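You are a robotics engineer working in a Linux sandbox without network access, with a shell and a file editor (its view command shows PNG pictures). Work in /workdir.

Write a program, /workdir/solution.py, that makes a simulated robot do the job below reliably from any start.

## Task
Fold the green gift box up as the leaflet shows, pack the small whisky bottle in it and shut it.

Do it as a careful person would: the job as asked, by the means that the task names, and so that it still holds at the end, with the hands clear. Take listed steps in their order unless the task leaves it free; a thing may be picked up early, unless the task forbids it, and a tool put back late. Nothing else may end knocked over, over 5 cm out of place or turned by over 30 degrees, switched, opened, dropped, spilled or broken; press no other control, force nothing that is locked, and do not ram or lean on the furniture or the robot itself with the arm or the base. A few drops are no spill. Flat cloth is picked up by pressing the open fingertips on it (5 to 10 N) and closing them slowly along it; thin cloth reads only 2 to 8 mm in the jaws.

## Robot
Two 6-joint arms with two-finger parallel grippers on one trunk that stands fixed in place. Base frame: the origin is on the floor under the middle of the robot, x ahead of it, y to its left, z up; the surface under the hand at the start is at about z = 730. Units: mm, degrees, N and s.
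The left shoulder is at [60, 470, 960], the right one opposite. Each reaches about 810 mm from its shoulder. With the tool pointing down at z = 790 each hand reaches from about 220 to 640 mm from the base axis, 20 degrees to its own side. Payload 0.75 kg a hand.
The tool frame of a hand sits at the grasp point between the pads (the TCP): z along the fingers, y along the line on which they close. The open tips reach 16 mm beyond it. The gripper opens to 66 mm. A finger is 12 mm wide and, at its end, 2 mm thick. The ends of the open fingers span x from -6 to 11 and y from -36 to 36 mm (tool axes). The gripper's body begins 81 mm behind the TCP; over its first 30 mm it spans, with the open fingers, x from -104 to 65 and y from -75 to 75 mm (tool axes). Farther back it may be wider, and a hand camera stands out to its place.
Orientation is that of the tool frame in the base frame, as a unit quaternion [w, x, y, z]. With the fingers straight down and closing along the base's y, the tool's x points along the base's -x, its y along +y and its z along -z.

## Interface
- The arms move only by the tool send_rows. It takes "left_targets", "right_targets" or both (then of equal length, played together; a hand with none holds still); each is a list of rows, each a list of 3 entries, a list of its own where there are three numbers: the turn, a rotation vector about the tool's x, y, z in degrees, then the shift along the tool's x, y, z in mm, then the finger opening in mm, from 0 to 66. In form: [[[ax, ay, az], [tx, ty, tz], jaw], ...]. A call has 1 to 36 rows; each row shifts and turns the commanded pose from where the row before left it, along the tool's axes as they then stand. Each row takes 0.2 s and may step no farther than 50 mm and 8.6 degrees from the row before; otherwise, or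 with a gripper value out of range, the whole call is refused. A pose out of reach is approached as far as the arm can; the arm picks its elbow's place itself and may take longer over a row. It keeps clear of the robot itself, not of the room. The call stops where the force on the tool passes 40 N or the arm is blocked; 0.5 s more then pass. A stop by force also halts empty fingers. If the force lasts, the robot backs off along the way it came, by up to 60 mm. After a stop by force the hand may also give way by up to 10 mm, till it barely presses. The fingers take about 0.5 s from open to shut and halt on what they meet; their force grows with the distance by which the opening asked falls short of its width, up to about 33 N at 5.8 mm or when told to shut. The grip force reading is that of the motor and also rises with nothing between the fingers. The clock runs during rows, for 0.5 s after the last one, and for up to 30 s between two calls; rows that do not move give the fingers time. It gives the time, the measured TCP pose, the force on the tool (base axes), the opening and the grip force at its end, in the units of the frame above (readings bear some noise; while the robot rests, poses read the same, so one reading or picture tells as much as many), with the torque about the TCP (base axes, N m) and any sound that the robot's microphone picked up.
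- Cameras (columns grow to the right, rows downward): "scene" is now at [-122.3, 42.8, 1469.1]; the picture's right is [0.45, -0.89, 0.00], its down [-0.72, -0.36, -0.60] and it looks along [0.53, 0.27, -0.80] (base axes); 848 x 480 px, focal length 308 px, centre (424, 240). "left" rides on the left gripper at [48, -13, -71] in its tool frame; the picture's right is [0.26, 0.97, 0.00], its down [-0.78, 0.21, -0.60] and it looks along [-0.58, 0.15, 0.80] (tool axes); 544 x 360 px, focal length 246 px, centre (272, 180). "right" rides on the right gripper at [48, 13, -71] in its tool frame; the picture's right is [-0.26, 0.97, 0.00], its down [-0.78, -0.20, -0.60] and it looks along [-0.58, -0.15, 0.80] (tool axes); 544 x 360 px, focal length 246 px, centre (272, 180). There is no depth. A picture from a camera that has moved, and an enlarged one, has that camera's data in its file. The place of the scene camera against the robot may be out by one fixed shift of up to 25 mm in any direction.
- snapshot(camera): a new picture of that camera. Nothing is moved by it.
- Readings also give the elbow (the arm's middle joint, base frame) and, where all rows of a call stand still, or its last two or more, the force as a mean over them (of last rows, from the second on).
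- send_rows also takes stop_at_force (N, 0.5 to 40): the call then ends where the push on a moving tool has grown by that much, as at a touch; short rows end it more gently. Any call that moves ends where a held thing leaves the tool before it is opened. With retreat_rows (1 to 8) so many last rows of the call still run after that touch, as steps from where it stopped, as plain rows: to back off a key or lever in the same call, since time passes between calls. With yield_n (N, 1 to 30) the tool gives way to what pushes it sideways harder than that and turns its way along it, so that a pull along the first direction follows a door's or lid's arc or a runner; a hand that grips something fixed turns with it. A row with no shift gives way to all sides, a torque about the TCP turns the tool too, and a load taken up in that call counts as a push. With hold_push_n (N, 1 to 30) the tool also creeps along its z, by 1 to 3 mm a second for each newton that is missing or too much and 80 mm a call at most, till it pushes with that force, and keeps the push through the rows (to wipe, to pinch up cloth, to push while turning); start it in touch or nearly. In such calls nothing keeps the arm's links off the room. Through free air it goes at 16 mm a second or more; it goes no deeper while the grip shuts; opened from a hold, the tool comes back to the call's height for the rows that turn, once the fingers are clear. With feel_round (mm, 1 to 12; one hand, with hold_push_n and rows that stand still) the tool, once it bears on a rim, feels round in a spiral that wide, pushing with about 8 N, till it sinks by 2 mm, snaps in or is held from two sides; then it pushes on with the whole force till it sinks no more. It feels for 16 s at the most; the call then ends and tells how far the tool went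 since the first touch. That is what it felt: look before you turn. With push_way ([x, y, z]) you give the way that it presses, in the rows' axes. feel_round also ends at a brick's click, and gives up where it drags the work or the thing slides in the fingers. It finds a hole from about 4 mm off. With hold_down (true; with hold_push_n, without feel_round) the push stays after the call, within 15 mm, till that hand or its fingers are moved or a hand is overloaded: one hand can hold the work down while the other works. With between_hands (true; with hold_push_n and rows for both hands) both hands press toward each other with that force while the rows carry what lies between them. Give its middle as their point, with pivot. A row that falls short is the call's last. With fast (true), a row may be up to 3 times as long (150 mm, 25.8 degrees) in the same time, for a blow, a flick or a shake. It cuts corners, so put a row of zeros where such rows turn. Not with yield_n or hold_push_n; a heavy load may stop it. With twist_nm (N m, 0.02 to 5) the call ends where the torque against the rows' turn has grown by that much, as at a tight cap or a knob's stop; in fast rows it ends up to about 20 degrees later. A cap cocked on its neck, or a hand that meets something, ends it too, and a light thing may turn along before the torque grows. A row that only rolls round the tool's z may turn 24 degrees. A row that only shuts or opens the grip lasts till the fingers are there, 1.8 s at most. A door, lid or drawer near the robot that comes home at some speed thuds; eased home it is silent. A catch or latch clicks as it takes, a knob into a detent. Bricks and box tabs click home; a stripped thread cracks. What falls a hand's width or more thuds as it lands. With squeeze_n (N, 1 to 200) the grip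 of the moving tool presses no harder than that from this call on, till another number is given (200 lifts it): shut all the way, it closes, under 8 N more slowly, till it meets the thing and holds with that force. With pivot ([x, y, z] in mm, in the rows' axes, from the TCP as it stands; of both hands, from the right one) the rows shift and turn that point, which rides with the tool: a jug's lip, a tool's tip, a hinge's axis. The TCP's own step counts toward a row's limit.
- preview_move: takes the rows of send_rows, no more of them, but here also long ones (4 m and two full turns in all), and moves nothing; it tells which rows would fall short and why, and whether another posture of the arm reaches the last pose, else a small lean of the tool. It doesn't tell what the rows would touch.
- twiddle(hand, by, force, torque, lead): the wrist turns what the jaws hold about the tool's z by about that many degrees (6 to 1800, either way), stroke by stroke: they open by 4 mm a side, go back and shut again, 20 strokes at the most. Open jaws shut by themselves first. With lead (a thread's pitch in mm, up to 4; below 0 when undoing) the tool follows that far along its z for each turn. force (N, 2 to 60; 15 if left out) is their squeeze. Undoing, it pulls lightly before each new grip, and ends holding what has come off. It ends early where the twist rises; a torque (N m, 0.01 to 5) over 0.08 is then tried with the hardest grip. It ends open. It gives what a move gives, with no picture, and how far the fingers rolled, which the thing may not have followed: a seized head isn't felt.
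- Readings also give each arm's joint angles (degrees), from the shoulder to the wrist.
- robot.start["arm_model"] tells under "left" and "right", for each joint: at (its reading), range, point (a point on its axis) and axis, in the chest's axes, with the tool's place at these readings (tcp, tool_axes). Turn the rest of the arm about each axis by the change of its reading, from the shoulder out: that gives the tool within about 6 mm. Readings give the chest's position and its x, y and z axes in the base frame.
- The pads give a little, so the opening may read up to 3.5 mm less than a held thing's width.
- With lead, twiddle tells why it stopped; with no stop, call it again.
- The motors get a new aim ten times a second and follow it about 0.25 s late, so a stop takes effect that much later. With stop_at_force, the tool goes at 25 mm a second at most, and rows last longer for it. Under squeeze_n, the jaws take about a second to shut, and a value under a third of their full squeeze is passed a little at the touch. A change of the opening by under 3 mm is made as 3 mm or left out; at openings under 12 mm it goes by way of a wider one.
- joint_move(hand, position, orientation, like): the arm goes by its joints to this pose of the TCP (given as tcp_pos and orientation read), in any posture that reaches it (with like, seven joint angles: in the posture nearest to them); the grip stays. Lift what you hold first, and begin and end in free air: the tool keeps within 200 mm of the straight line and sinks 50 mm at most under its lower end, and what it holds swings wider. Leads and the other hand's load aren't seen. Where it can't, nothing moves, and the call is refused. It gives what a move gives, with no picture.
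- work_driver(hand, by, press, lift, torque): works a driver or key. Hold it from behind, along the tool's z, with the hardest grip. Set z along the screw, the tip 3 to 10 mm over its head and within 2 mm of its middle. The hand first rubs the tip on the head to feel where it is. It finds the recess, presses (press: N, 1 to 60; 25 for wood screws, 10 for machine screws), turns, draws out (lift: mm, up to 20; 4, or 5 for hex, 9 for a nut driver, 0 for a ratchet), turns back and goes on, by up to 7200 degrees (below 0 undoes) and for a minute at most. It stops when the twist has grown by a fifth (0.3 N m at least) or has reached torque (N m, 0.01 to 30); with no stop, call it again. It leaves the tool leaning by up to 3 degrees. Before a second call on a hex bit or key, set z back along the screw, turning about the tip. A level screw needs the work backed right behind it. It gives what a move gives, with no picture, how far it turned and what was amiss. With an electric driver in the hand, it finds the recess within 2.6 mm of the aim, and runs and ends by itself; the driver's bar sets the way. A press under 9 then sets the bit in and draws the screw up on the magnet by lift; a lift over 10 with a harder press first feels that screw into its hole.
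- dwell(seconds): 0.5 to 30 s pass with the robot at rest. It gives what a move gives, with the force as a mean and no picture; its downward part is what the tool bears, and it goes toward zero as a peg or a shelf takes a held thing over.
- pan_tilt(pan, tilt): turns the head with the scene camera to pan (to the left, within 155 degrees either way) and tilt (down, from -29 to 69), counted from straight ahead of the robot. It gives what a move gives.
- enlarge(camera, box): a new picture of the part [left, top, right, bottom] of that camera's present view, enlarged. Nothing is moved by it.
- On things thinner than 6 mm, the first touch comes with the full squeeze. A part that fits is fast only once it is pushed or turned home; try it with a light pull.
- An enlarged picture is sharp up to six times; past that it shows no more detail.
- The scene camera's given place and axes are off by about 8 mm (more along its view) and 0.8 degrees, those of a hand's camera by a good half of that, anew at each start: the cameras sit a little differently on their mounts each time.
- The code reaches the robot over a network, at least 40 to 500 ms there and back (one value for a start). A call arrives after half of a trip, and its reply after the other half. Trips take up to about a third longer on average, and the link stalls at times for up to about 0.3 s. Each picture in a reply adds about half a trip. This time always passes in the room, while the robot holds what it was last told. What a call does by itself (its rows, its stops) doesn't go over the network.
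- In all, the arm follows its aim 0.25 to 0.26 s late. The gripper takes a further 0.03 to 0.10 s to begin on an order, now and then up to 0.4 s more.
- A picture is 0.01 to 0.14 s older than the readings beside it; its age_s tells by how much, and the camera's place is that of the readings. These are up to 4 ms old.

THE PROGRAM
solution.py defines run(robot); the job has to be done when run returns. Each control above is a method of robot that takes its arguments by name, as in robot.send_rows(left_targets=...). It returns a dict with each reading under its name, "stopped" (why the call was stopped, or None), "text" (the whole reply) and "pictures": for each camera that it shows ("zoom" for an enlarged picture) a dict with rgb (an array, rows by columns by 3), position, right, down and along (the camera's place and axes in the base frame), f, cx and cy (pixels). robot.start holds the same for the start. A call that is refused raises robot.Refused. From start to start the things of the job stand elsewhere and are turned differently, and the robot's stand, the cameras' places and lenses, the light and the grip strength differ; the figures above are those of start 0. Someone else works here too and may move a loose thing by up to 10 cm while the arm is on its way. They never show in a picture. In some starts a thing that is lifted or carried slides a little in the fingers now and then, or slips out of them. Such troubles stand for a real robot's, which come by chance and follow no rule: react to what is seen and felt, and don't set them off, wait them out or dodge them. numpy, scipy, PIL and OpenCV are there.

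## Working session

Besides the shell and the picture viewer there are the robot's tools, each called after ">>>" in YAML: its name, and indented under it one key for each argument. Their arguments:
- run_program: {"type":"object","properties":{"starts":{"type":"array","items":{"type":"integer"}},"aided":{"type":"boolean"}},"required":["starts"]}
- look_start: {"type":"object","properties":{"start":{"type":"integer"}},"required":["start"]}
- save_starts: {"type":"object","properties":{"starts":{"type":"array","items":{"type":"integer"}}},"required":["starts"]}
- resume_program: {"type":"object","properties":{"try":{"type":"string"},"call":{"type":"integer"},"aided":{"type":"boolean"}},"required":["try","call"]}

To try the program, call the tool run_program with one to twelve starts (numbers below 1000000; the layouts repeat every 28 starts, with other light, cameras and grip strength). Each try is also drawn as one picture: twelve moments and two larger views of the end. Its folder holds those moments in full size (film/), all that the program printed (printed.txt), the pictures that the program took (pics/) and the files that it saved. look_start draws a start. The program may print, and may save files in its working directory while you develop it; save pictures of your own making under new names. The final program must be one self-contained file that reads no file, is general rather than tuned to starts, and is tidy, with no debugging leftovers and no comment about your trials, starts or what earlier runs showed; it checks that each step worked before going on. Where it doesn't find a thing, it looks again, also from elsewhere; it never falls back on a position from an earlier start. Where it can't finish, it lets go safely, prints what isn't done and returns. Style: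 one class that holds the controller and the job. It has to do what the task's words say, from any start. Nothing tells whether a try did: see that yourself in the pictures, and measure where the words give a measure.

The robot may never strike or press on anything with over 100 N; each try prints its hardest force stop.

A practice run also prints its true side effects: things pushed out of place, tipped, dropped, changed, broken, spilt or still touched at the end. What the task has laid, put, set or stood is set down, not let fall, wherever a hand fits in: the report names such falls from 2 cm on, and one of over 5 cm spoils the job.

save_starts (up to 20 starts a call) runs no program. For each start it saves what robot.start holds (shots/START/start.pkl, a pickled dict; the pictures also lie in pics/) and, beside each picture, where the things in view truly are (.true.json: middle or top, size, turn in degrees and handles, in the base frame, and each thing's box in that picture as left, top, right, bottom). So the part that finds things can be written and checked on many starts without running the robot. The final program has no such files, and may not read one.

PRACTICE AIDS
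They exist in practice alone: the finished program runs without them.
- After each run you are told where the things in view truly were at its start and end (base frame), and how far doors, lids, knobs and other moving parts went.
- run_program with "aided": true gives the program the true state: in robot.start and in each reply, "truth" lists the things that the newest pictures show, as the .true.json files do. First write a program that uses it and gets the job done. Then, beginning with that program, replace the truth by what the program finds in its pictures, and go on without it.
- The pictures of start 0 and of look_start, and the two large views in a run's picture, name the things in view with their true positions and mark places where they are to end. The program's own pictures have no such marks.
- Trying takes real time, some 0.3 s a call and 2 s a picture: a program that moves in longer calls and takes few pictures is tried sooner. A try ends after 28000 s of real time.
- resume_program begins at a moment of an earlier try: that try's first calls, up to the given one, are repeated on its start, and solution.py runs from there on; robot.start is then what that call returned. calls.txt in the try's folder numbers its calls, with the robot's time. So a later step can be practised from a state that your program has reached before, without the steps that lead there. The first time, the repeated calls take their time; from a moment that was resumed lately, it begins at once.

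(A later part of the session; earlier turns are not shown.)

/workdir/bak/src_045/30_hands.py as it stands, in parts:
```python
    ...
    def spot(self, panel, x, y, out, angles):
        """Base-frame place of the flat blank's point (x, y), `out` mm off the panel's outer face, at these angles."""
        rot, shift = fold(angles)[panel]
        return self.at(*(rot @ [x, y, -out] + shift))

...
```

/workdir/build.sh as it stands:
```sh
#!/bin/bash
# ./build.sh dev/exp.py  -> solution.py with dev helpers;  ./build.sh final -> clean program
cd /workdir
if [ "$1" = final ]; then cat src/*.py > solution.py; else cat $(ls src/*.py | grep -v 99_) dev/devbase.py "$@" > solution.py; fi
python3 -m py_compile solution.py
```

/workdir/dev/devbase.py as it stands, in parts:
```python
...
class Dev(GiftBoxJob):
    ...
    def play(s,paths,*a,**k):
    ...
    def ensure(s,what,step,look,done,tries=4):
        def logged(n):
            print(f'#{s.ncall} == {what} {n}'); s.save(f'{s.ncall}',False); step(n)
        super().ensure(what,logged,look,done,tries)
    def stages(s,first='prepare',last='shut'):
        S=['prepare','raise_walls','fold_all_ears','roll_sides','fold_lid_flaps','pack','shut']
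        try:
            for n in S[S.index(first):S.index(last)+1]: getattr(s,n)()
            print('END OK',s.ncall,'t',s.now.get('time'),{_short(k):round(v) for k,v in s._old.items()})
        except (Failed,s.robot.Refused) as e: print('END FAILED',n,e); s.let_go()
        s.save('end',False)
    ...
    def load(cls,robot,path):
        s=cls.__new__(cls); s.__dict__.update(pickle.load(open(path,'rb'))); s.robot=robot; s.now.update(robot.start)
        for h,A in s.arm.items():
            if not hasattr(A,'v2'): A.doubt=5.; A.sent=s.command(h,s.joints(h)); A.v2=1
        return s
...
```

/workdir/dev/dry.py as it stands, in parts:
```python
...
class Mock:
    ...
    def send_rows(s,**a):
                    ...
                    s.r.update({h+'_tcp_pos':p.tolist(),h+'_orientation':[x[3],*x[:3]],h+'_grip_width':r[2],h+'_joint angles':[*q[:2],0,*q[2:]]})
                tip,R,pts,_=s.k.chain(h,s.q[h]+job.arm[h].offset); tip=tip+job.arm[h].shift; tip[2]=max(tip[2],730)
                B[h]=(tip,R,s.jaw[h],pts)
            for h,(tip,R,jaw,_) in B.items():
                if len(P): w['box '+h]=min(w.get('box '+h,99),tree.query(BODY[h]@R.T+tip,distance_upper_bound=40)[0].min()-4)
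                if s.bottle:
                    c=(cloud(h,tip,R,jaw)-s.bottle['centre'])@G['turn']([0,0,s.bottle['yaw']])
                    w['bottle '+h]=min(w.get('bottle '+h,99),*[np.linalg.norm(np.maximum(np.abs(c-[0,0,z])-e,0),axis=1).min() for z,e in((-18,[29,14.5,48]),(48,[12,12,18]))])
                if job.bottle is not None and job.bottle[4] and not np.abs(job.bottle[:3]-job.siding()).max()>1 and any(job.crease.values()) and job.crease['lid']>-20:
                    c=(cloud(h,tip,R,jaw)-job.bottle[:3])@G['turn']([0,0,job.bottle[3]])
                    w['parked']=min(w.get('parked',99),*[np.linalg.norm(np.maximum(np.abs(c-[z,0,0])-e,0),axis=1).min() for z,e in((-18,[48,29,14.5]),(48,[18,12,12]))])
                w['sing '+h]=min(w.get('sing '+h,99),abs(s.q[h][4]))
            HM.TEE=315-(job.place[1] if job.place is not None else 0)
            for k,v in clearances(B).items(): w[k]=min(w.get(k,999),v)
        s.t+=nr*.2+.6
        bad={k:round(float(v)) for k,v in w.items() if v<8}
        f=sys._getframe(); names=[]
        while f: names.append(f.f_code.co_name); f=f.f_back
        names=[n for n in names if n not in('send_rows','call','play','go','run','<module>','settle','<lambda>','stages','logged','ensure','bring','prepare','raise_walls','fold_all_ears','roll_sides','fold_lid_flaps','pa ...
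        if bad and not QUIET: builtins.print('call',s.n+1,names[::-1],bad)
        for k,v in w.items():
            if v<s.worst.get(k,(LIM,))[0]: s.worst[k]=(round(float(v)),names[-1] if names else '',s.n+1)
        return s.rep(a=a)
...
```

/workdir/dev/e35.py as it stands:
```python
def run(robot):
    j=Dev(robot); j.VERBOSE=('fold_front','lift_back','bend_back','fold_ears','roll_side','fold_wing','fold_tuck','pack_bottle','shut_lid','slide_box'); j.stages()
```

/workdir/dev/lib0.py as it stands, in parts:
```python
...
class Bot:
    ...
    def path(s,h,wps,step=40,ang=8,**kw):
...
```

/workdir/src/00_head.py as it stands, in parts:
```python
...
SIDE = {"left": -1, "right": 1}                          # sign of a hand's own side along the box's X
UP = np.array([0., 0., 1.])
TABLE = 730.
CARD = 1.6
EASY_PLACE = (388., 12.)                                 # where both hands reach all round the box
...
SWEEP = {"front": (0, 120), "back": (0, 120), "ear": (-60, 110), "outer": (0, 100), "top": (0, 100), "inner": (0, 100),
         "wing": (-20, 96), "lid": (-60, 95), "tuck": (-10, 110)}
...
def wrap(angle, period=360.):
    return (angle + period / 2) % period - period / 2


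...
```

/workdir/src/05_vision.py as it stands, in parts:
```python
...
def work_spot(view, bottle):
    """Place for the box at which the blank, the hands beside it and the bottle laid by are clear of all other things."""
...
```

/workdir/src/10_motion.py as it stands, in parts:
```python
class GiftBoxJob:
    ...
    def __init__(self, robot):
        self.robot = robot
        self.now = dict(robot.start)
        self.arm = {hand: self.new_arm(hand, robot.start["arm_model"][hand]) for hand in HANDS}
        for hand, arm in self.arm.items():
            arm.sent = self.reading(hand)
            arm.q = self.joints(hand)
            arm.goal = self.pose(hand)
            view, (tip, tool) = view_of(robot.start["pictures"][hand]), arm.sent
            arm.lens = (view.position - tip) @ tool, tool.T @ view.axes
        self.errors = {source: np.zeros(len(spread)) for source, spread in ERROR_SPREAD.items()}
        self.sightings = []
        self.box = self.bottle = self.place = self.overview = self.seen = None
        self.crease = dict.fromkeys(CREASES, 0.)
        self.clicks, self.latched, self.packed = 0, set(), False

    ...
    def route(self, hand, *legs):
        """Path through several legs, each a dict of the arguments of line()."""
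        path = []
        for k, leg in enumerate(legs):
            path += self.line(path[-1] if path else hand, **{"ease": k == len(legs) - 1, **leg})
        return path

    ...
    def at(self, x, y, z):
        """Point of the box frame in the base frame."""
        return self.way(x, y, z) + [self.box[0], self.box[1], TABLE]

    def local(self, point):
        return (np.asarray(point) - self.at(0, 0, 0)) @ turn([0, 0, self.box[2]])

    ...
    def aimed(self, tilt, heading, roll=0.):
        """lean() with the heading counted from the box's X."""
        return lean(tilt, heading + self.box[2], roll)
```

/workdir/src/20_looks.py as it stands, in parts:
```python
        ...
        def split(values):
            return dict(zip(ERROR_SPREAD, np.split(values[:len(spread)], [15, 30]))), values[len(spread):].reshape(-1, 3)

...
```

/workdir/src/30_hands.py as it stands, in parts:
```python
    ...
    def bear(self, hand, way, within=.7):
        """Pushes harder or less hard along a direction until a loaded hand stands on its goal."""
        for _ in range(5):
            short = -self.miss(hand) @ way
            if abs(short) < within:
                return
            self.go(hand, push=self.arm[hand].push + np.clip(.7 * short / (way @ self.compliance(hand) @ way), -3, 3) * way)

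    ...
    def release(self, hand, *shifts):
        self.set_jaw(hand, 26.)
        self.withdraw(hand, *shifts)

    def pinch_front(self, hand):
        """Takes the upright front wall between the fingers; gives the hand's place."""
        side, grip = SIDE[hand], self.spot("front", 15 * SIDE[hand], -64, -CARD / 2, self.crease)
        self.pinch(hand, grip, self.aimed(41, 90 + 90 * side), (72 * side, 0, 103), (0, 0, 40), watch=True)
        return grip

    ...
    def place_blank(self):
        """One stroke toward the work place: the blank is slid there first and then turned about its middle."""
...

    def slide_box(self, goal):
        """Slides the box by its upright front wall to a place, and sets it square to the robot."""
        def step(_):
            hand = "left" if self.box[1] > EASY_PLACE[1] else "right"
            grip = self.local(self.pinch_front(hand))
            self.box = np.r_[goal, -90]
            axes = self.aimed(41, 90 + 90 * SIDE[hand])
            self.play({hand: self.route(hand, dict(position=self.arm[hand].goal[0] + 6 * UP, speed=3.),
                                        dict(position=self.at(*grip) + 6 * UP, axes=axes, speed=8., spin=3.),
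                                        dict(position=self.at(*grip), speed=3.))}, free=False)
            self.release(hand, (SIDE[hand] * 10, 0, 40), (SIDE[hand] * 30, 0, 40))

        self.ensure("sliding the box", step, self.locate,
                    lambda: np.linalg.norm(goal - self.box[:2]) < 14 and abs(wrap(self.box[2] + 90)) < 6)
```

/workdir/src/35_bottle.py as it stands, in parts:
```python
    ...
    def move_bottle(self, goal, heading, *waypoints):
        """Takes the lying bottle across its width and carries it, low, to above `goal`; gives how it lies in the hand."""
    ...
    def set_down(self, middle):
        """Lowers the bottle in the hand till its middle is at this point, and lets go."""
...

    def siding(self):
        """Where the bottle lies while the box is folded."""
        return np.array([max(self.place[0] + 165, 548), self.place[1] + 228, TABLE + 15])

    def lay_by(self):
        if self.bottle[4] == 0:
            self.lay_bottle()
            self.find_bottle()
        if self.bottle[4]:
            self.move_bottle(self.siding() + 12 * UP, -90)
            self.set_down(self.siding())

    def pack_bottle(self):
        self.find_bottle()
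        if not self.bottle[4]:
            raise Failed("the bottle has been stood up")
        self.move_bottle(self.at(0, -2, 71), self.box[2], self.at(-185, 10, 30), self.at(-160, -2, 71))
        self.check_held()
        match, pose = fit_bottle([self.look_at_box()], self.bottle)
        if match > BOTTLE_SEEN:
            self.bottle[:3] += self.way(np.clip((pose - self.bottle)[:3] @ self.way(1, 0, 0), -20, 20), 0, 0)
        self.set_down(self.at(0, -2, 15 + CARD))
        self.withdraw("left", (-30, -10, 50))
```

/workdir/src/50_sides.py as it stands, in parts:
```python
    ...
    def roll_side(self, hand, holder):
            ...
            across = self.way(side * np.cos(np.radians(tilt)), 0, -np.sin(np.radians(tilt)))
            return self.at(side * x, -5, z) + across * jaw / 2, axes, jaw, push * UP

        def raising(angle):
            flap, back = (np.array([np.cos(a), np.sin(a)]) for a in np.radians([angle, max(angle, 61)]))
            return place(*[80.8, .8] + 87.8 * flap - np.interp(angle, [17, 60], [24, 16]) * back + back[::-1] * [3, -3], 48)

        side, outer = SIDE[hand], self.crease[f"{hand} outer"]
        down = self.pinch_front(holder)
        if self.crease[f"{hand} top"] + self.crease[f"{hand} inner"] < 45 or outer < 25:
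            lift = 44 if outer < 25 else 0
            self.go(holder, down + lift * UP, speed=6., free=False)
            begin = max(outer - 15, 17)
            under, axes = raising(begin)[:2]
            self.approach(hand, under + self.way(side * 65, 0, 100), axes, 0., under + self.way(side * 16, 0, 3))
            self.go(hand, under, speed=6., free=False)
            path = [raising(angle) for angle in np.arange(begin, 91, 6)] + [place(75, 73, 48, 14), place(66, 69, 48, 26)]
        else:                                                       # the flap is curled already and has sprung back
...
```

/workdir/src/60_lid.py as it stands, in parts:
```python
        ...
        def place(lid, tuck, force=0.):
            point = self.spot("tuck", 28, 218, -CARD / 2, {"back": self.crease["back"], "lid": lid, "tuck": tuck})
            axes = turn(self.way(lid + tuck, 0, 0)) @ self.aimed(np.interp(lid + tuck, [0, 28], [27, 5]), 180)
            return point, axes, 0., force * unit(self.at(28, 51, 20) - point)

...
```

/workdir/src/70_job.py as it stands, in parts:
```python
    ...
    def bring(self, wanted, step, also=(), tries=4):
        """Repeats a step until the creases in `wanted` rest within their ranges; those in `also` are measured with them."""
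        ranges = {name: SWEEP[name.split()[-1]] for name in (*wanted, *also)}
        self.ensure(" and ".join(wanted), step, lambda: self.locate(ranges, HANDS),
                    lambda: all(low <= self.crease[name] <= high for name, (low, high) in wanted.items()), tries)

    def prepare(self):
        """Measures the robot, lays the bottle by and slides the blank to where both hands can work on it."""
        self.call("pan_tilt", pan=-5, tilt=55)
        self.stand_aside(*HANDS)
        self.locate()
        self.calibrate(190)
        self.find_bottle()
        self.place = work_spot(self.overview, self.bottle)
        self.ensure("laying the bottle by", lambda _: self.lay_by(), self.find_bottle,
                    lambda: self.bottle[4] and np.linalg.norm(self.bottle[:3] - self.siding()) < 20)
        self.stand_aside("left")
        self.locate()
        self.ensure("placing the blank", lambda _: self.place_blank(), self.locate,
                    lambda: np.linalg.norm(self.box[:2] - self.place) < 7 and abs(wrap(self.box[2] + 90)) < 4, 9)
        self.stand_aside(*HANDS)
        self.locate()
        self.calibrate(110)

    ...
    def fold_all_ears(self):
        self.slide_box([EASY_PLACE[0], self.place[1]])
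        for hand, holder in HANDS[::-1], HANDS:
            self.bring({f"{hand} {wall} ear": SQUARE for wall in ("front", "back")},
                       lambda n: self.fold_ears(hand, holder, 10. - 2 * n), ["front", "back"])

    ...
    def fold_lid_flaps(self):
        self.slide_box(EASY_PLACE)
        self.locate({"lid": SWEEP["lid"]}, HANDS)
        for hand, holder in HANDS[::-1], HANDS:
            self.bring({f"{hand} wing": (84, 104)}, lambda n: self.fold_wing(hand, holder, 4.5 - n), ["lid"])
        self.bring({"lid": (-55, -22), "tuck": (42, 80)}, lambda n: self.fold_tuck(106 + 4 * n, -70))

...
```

```bash
cd /workdir && python3 - <<'E'
import sys; sys.path.insert(0,'dev'); from sub import sub
s=open('src/30_hands.py').read()
i=s.index('    def slide_box')
s=s[:i]+'''    def slide_box(self):
        """Slides the box by its upright front wall to the work place, and sets it square to the robot."""
        hand = "left" if self.box[1] > EASY_PLACE[1] else "right"
        grip = self.local(self.pinch_front(hand))
        self.box = np.r_[self.place, -90]
        axes = self.aimed(41, 90 + 90 * SIDE[hand])
        self.play({hand: self.route(hand, dict(position=self.arm[hand].goal[0] + 6 * UP, speed=3.),
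                                    dict(position=self.at(*grip) + 6 * UP, axes=axes, speed=8., spin=3.),
                                    dict(position=self.at(*grip), speed=3.))}, free=False)
        self.release(hand, (SIDE[hand] * 10, 0, 40), (SIDE[hand] * 30, 0, 40))

    def square_up(self, within=14.):
        """Brings the box to the work place, unless it stands there."""
        step = self.place_blank if self.crease["front"] < 60 else self.slide_box
        self.ensure("placing the box", lambda _: step(), self.locate, tries=9, done=lambda: (
            np.linalg.norm(self.box[:2] - self.place) < within and abs(wrap(self.box[2] + 90)) < 2 + within / 3.5))
'''
open('src/30_hands.py','w').write(s)
sub('30','''        """Takes the upright front wall between the fingers; gives the hand's place."""
        side, grip = SIDE[hand], self.spot("front", 15 * SIDE[hand], -64, -CARD / 2, self.crease)
''','''        """Takes the upright front wall between the fingers: low while it is loose, else clear of wings and bottle."""
        side, (x, y) = SIDE[hand], (52, -81) if len(self.latched) == 2 else (15, -64)
        grip = self.spot("front", side * x, y, -CARD / 2, self.crease)
''')
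sub('35','''    def siding(self):
        """Where the bottle lies while the box is folded."""
        return np.array([max(self.place[0] + 165, 548), self.place[1] + 228, TABLE + 15])

''','','''self.move_bottle(self.siding() + 12 * UP, -90)
            self.set_down(self.siding())''','''self.move_bottle(self.siding + 12 * UP, -90)
            self.set_down(self.siding)''','''    def pack_bottle(self):
''','''    def pack_bottle(self):
        self.square_up()
''')
sub('10','self.box = self.bottle = self.place = self.overview','self.box = self.bottle = self.place = self.siding = self.overview')
sub('50','''        down = self.pinch_front(holder)
''','''        self.square_up()
        down = self.pinch_front(holder)
''')
sub('70','''        ranges = {name: SWEEP[name.split()[-1]] for name in (*wanted, *also)}
        self.ensure(" and ".join(wanted), step, lambda''','''        def in_place(attempt):
            self.square_up()
            step(attempt)

        ranges = {name: SWEEP[name.split()[-1]] for name in (*wanted, *also)}
        self.ensure(" and ".join(wanted), in_place, lambda''',
'''        self.place = work_spot(self.overview, self.bottle)
''','''        self.place = work_spot(self.overview, self.bottle)
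        self.siding = np.array([max(self.place[0] + 165, 548), self.place[1] + 228, TABLE + 15])
''','self.siding())','self.siding)',
'''        self.ensure("placing the blank", lambda _: self.place_blank(), self.locate,
                    lambda: np.linalg.norm(self.box[:2] - self.place) < 7 and abs(wrap(self.box[2] + 90)) < 4, 9)
''','''        self.square_up(7.)
''','''        self.slide_box([EASY_PLACE[0], self.place[1]])
''','''        self.place = np.array([EASY_PLACE[0], self.place[1]])
''','''        self.slide_box(EASY_PLACE)
''','''        self.place = np.array(EASY_PLACE)
''')
sub('dev/dry.py','job.bottle is not None and job.bottle[4] and not np.abs(job.bottle[:3]-job.siding())','job.bottle is not None and job.bottle[4] and not np.abs(job.bottle[:3]-job.siding)')
sub('dev/devbase.py','''        for h,A in s.arm.items():
            if not hasattr''','''        s.__dict__.setdefault('siding',np.array([548.,200,745]))
        for h,A in s.arm.items():
            if not hasattr''')
E
cat > dev/e40.py <<'E'
def run(robot):
    import os
    j=Dev.load(robot,os.environ['ST'])
    j.stages('shut')
E
./build.sh dev/e40.py; for s in 466 501 522 end; do ST=/workdir/runs/055_start4/state_$s.pkl LIM=30 python3 dev/dry.py -q runs/055_start4/state_$s.pkl; done;  ./build.sh dev/e35.py && LIM=20 python3 dev/dry.py -q 4 9 ; SPOT=360,-35 LIM=20 python3 dev/dry.py -q 21; SPOT=400,65 LIM=20 python3 dev/dry.py -q 22
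```

```text
5_start4/state_466.pkl ok calls 23 time 57 {'sing right': (25, 'in_place', 2), 'box right': (1, 'in_place', 4), 'box left': (15, 'in_place', 14), 'hands': (27, 'in_place', 16), 'plate right': (1, 'in_place', 17)}
5_start4/state_501.pkl ok calls 23 time 57 {'box left': (14, 'in_place', 2), 'sing left': (22, 'in_place', 4), 'hands': (21, 'in_place', 16), 'fore left': (29, 'in_place', 16), 'box right': (24, 'in_place', 18), 'plate right': (1, 'in_place', 17)}
5_start4/state_522.pkl ok calls 23 time 57 {'box left': (14, 'in_place', 2), 'sing left': (22, 'in_place', 4), 'hands': (25, 'in_place', 16), 'plate right': (1, 'in_place', 17), 'box right': (26, 'in_place', 18)}
4 ok calls 296 time 710 {'box left': (-3, 'in_place', 223), 'hands': (3, 'in_place', 102), 'table right': (12, 'roll_side', 190), 'box right': (-3, 'in_place', 260), 'table left': (12, 'roll_side', 210), 'parked': (18, 'in_place', 177), 'tees right': (0, 'roll_side', 189), 'sing right': (16, 'roll_side', 192), 'sing left': (14, 'roll_side', 210)}
9 ok calls 308 time 734 {'box left': (-3, 'in_place', 235), 'hands': (3, 'in_place', 114), 'table right': (12, 'roll_side', 202), 'box right': (-3, 'in_place', 272), 'table left': (12, 'roll_side', 220), 'parked': (18, 'in_place', 189), 'tees right': (0, 'roll_side', 201), 'sing right': (16, 'roll_side', 204), 'sing left': (14, 'roll_side', 222)}
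21 ok calls 311 time 747 {'sing right': (13, 'roll_side', 199), 'box left': (-3, 'in_place', 238), 'hands': (3, 'in_place', 101), 'plate right': (10, 'in_place', 104), 'table right': (12, 'roll_side', 199), 'box right': (-3, 'in_place', 275), 'table left': (12, 'roll_side', 217), 'parked': (16, 'in_place', 184), 'tees right': (0, 'roll_side', 196), 'sing left': (17, 'roll_side', 217)}
22 ok calls 315 time 755 {'sing left': (12, 'roll_side', 221), 'box left': (-3, 'in_place', 242), 'hands': (3, 'in_place', 113), 'table right': (12, 'roll_side', 203), 'box right': (-3, 'in_place', 279), 'table left': (12, 'roll_side', 221), 'parked': (18, 'in_place', 188), 'tees right': (0, 'roll_side', 200), 'sing right': (20, 'roll_side', 203)}Traceback (most recent call last):
  File "/workdir/dev/dry.py", line 80, in <module>
    m=Mock(arg); G['_LOG'].seek(0); G['_LOG'].truncate()
  File "/workdir/dev/dry.py", line 17, in __init__
    st=pickle.load(open(arg,'rb')); s.start.update(st['now'])
                   ~~~~^^^^^^^^^^
FileNotFoundError: [Errno 2] No such file or directory: '/workdir/runs/055_start4/state_end.pkl'
```

```bash
cd /workdir && sed -i "s/'stages','logged',/'stages','logged','in_place','square_up',/" dev/dry.py && ./build.sh dev/e35.py && LIM=6 python3 dev/dry.py -q 2 7 12 14 18 27
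```

```text
2 ok calls 296 time 711 {'hands': (3, 'fold_front', 102), 'box left': (-3, 'fold_wing', 223), 'tees right': (0, 'roll_side', 189), 'box right': (-3, 'fold_tuck', 260)}
7 ok calls 296 time 712 {'hands': (3, 'fold_front', 102), 'box left': (-3, 'fold_wing', 223), 'tees right': (0, 'roll_side', 189), 'box right': (-3, 'fold_tuck', 260)}
12 ok calls 296 time 710 {'hands': (3, 'fold_front', 102), 'box left': (-3, 'fold_wing', 223), 'tees right': (0, 'roll_side', 189), 'box right': (-3, 'fold_tuck', 260)}
14 ok calls 308 time 733 {'hands': (3, 'fold_front', 114), 'box left': (-3, 'fold_wing', 235), 'tees right': (0, 'roll_side', 201), 'box right': (-3, 'fold_tuck', 272)}
18 ok calls 296 time 709 {'hands': (3, 'fold_front', 102), 'box left': (-3, 'fold_wing', 223), 'tees right': (0, 'roll_side', 189), 'box right': (-3, 'fold_tuck', 260)}
27 ok calls 308 time 740 {'hands': (3, 'fold_front', 114), 'box left': (-3, 'fold_wing', 235), 'tees right': (0, 'roll_side', 201), 'box right': (-3, 'fold_tuck', 272)}
```

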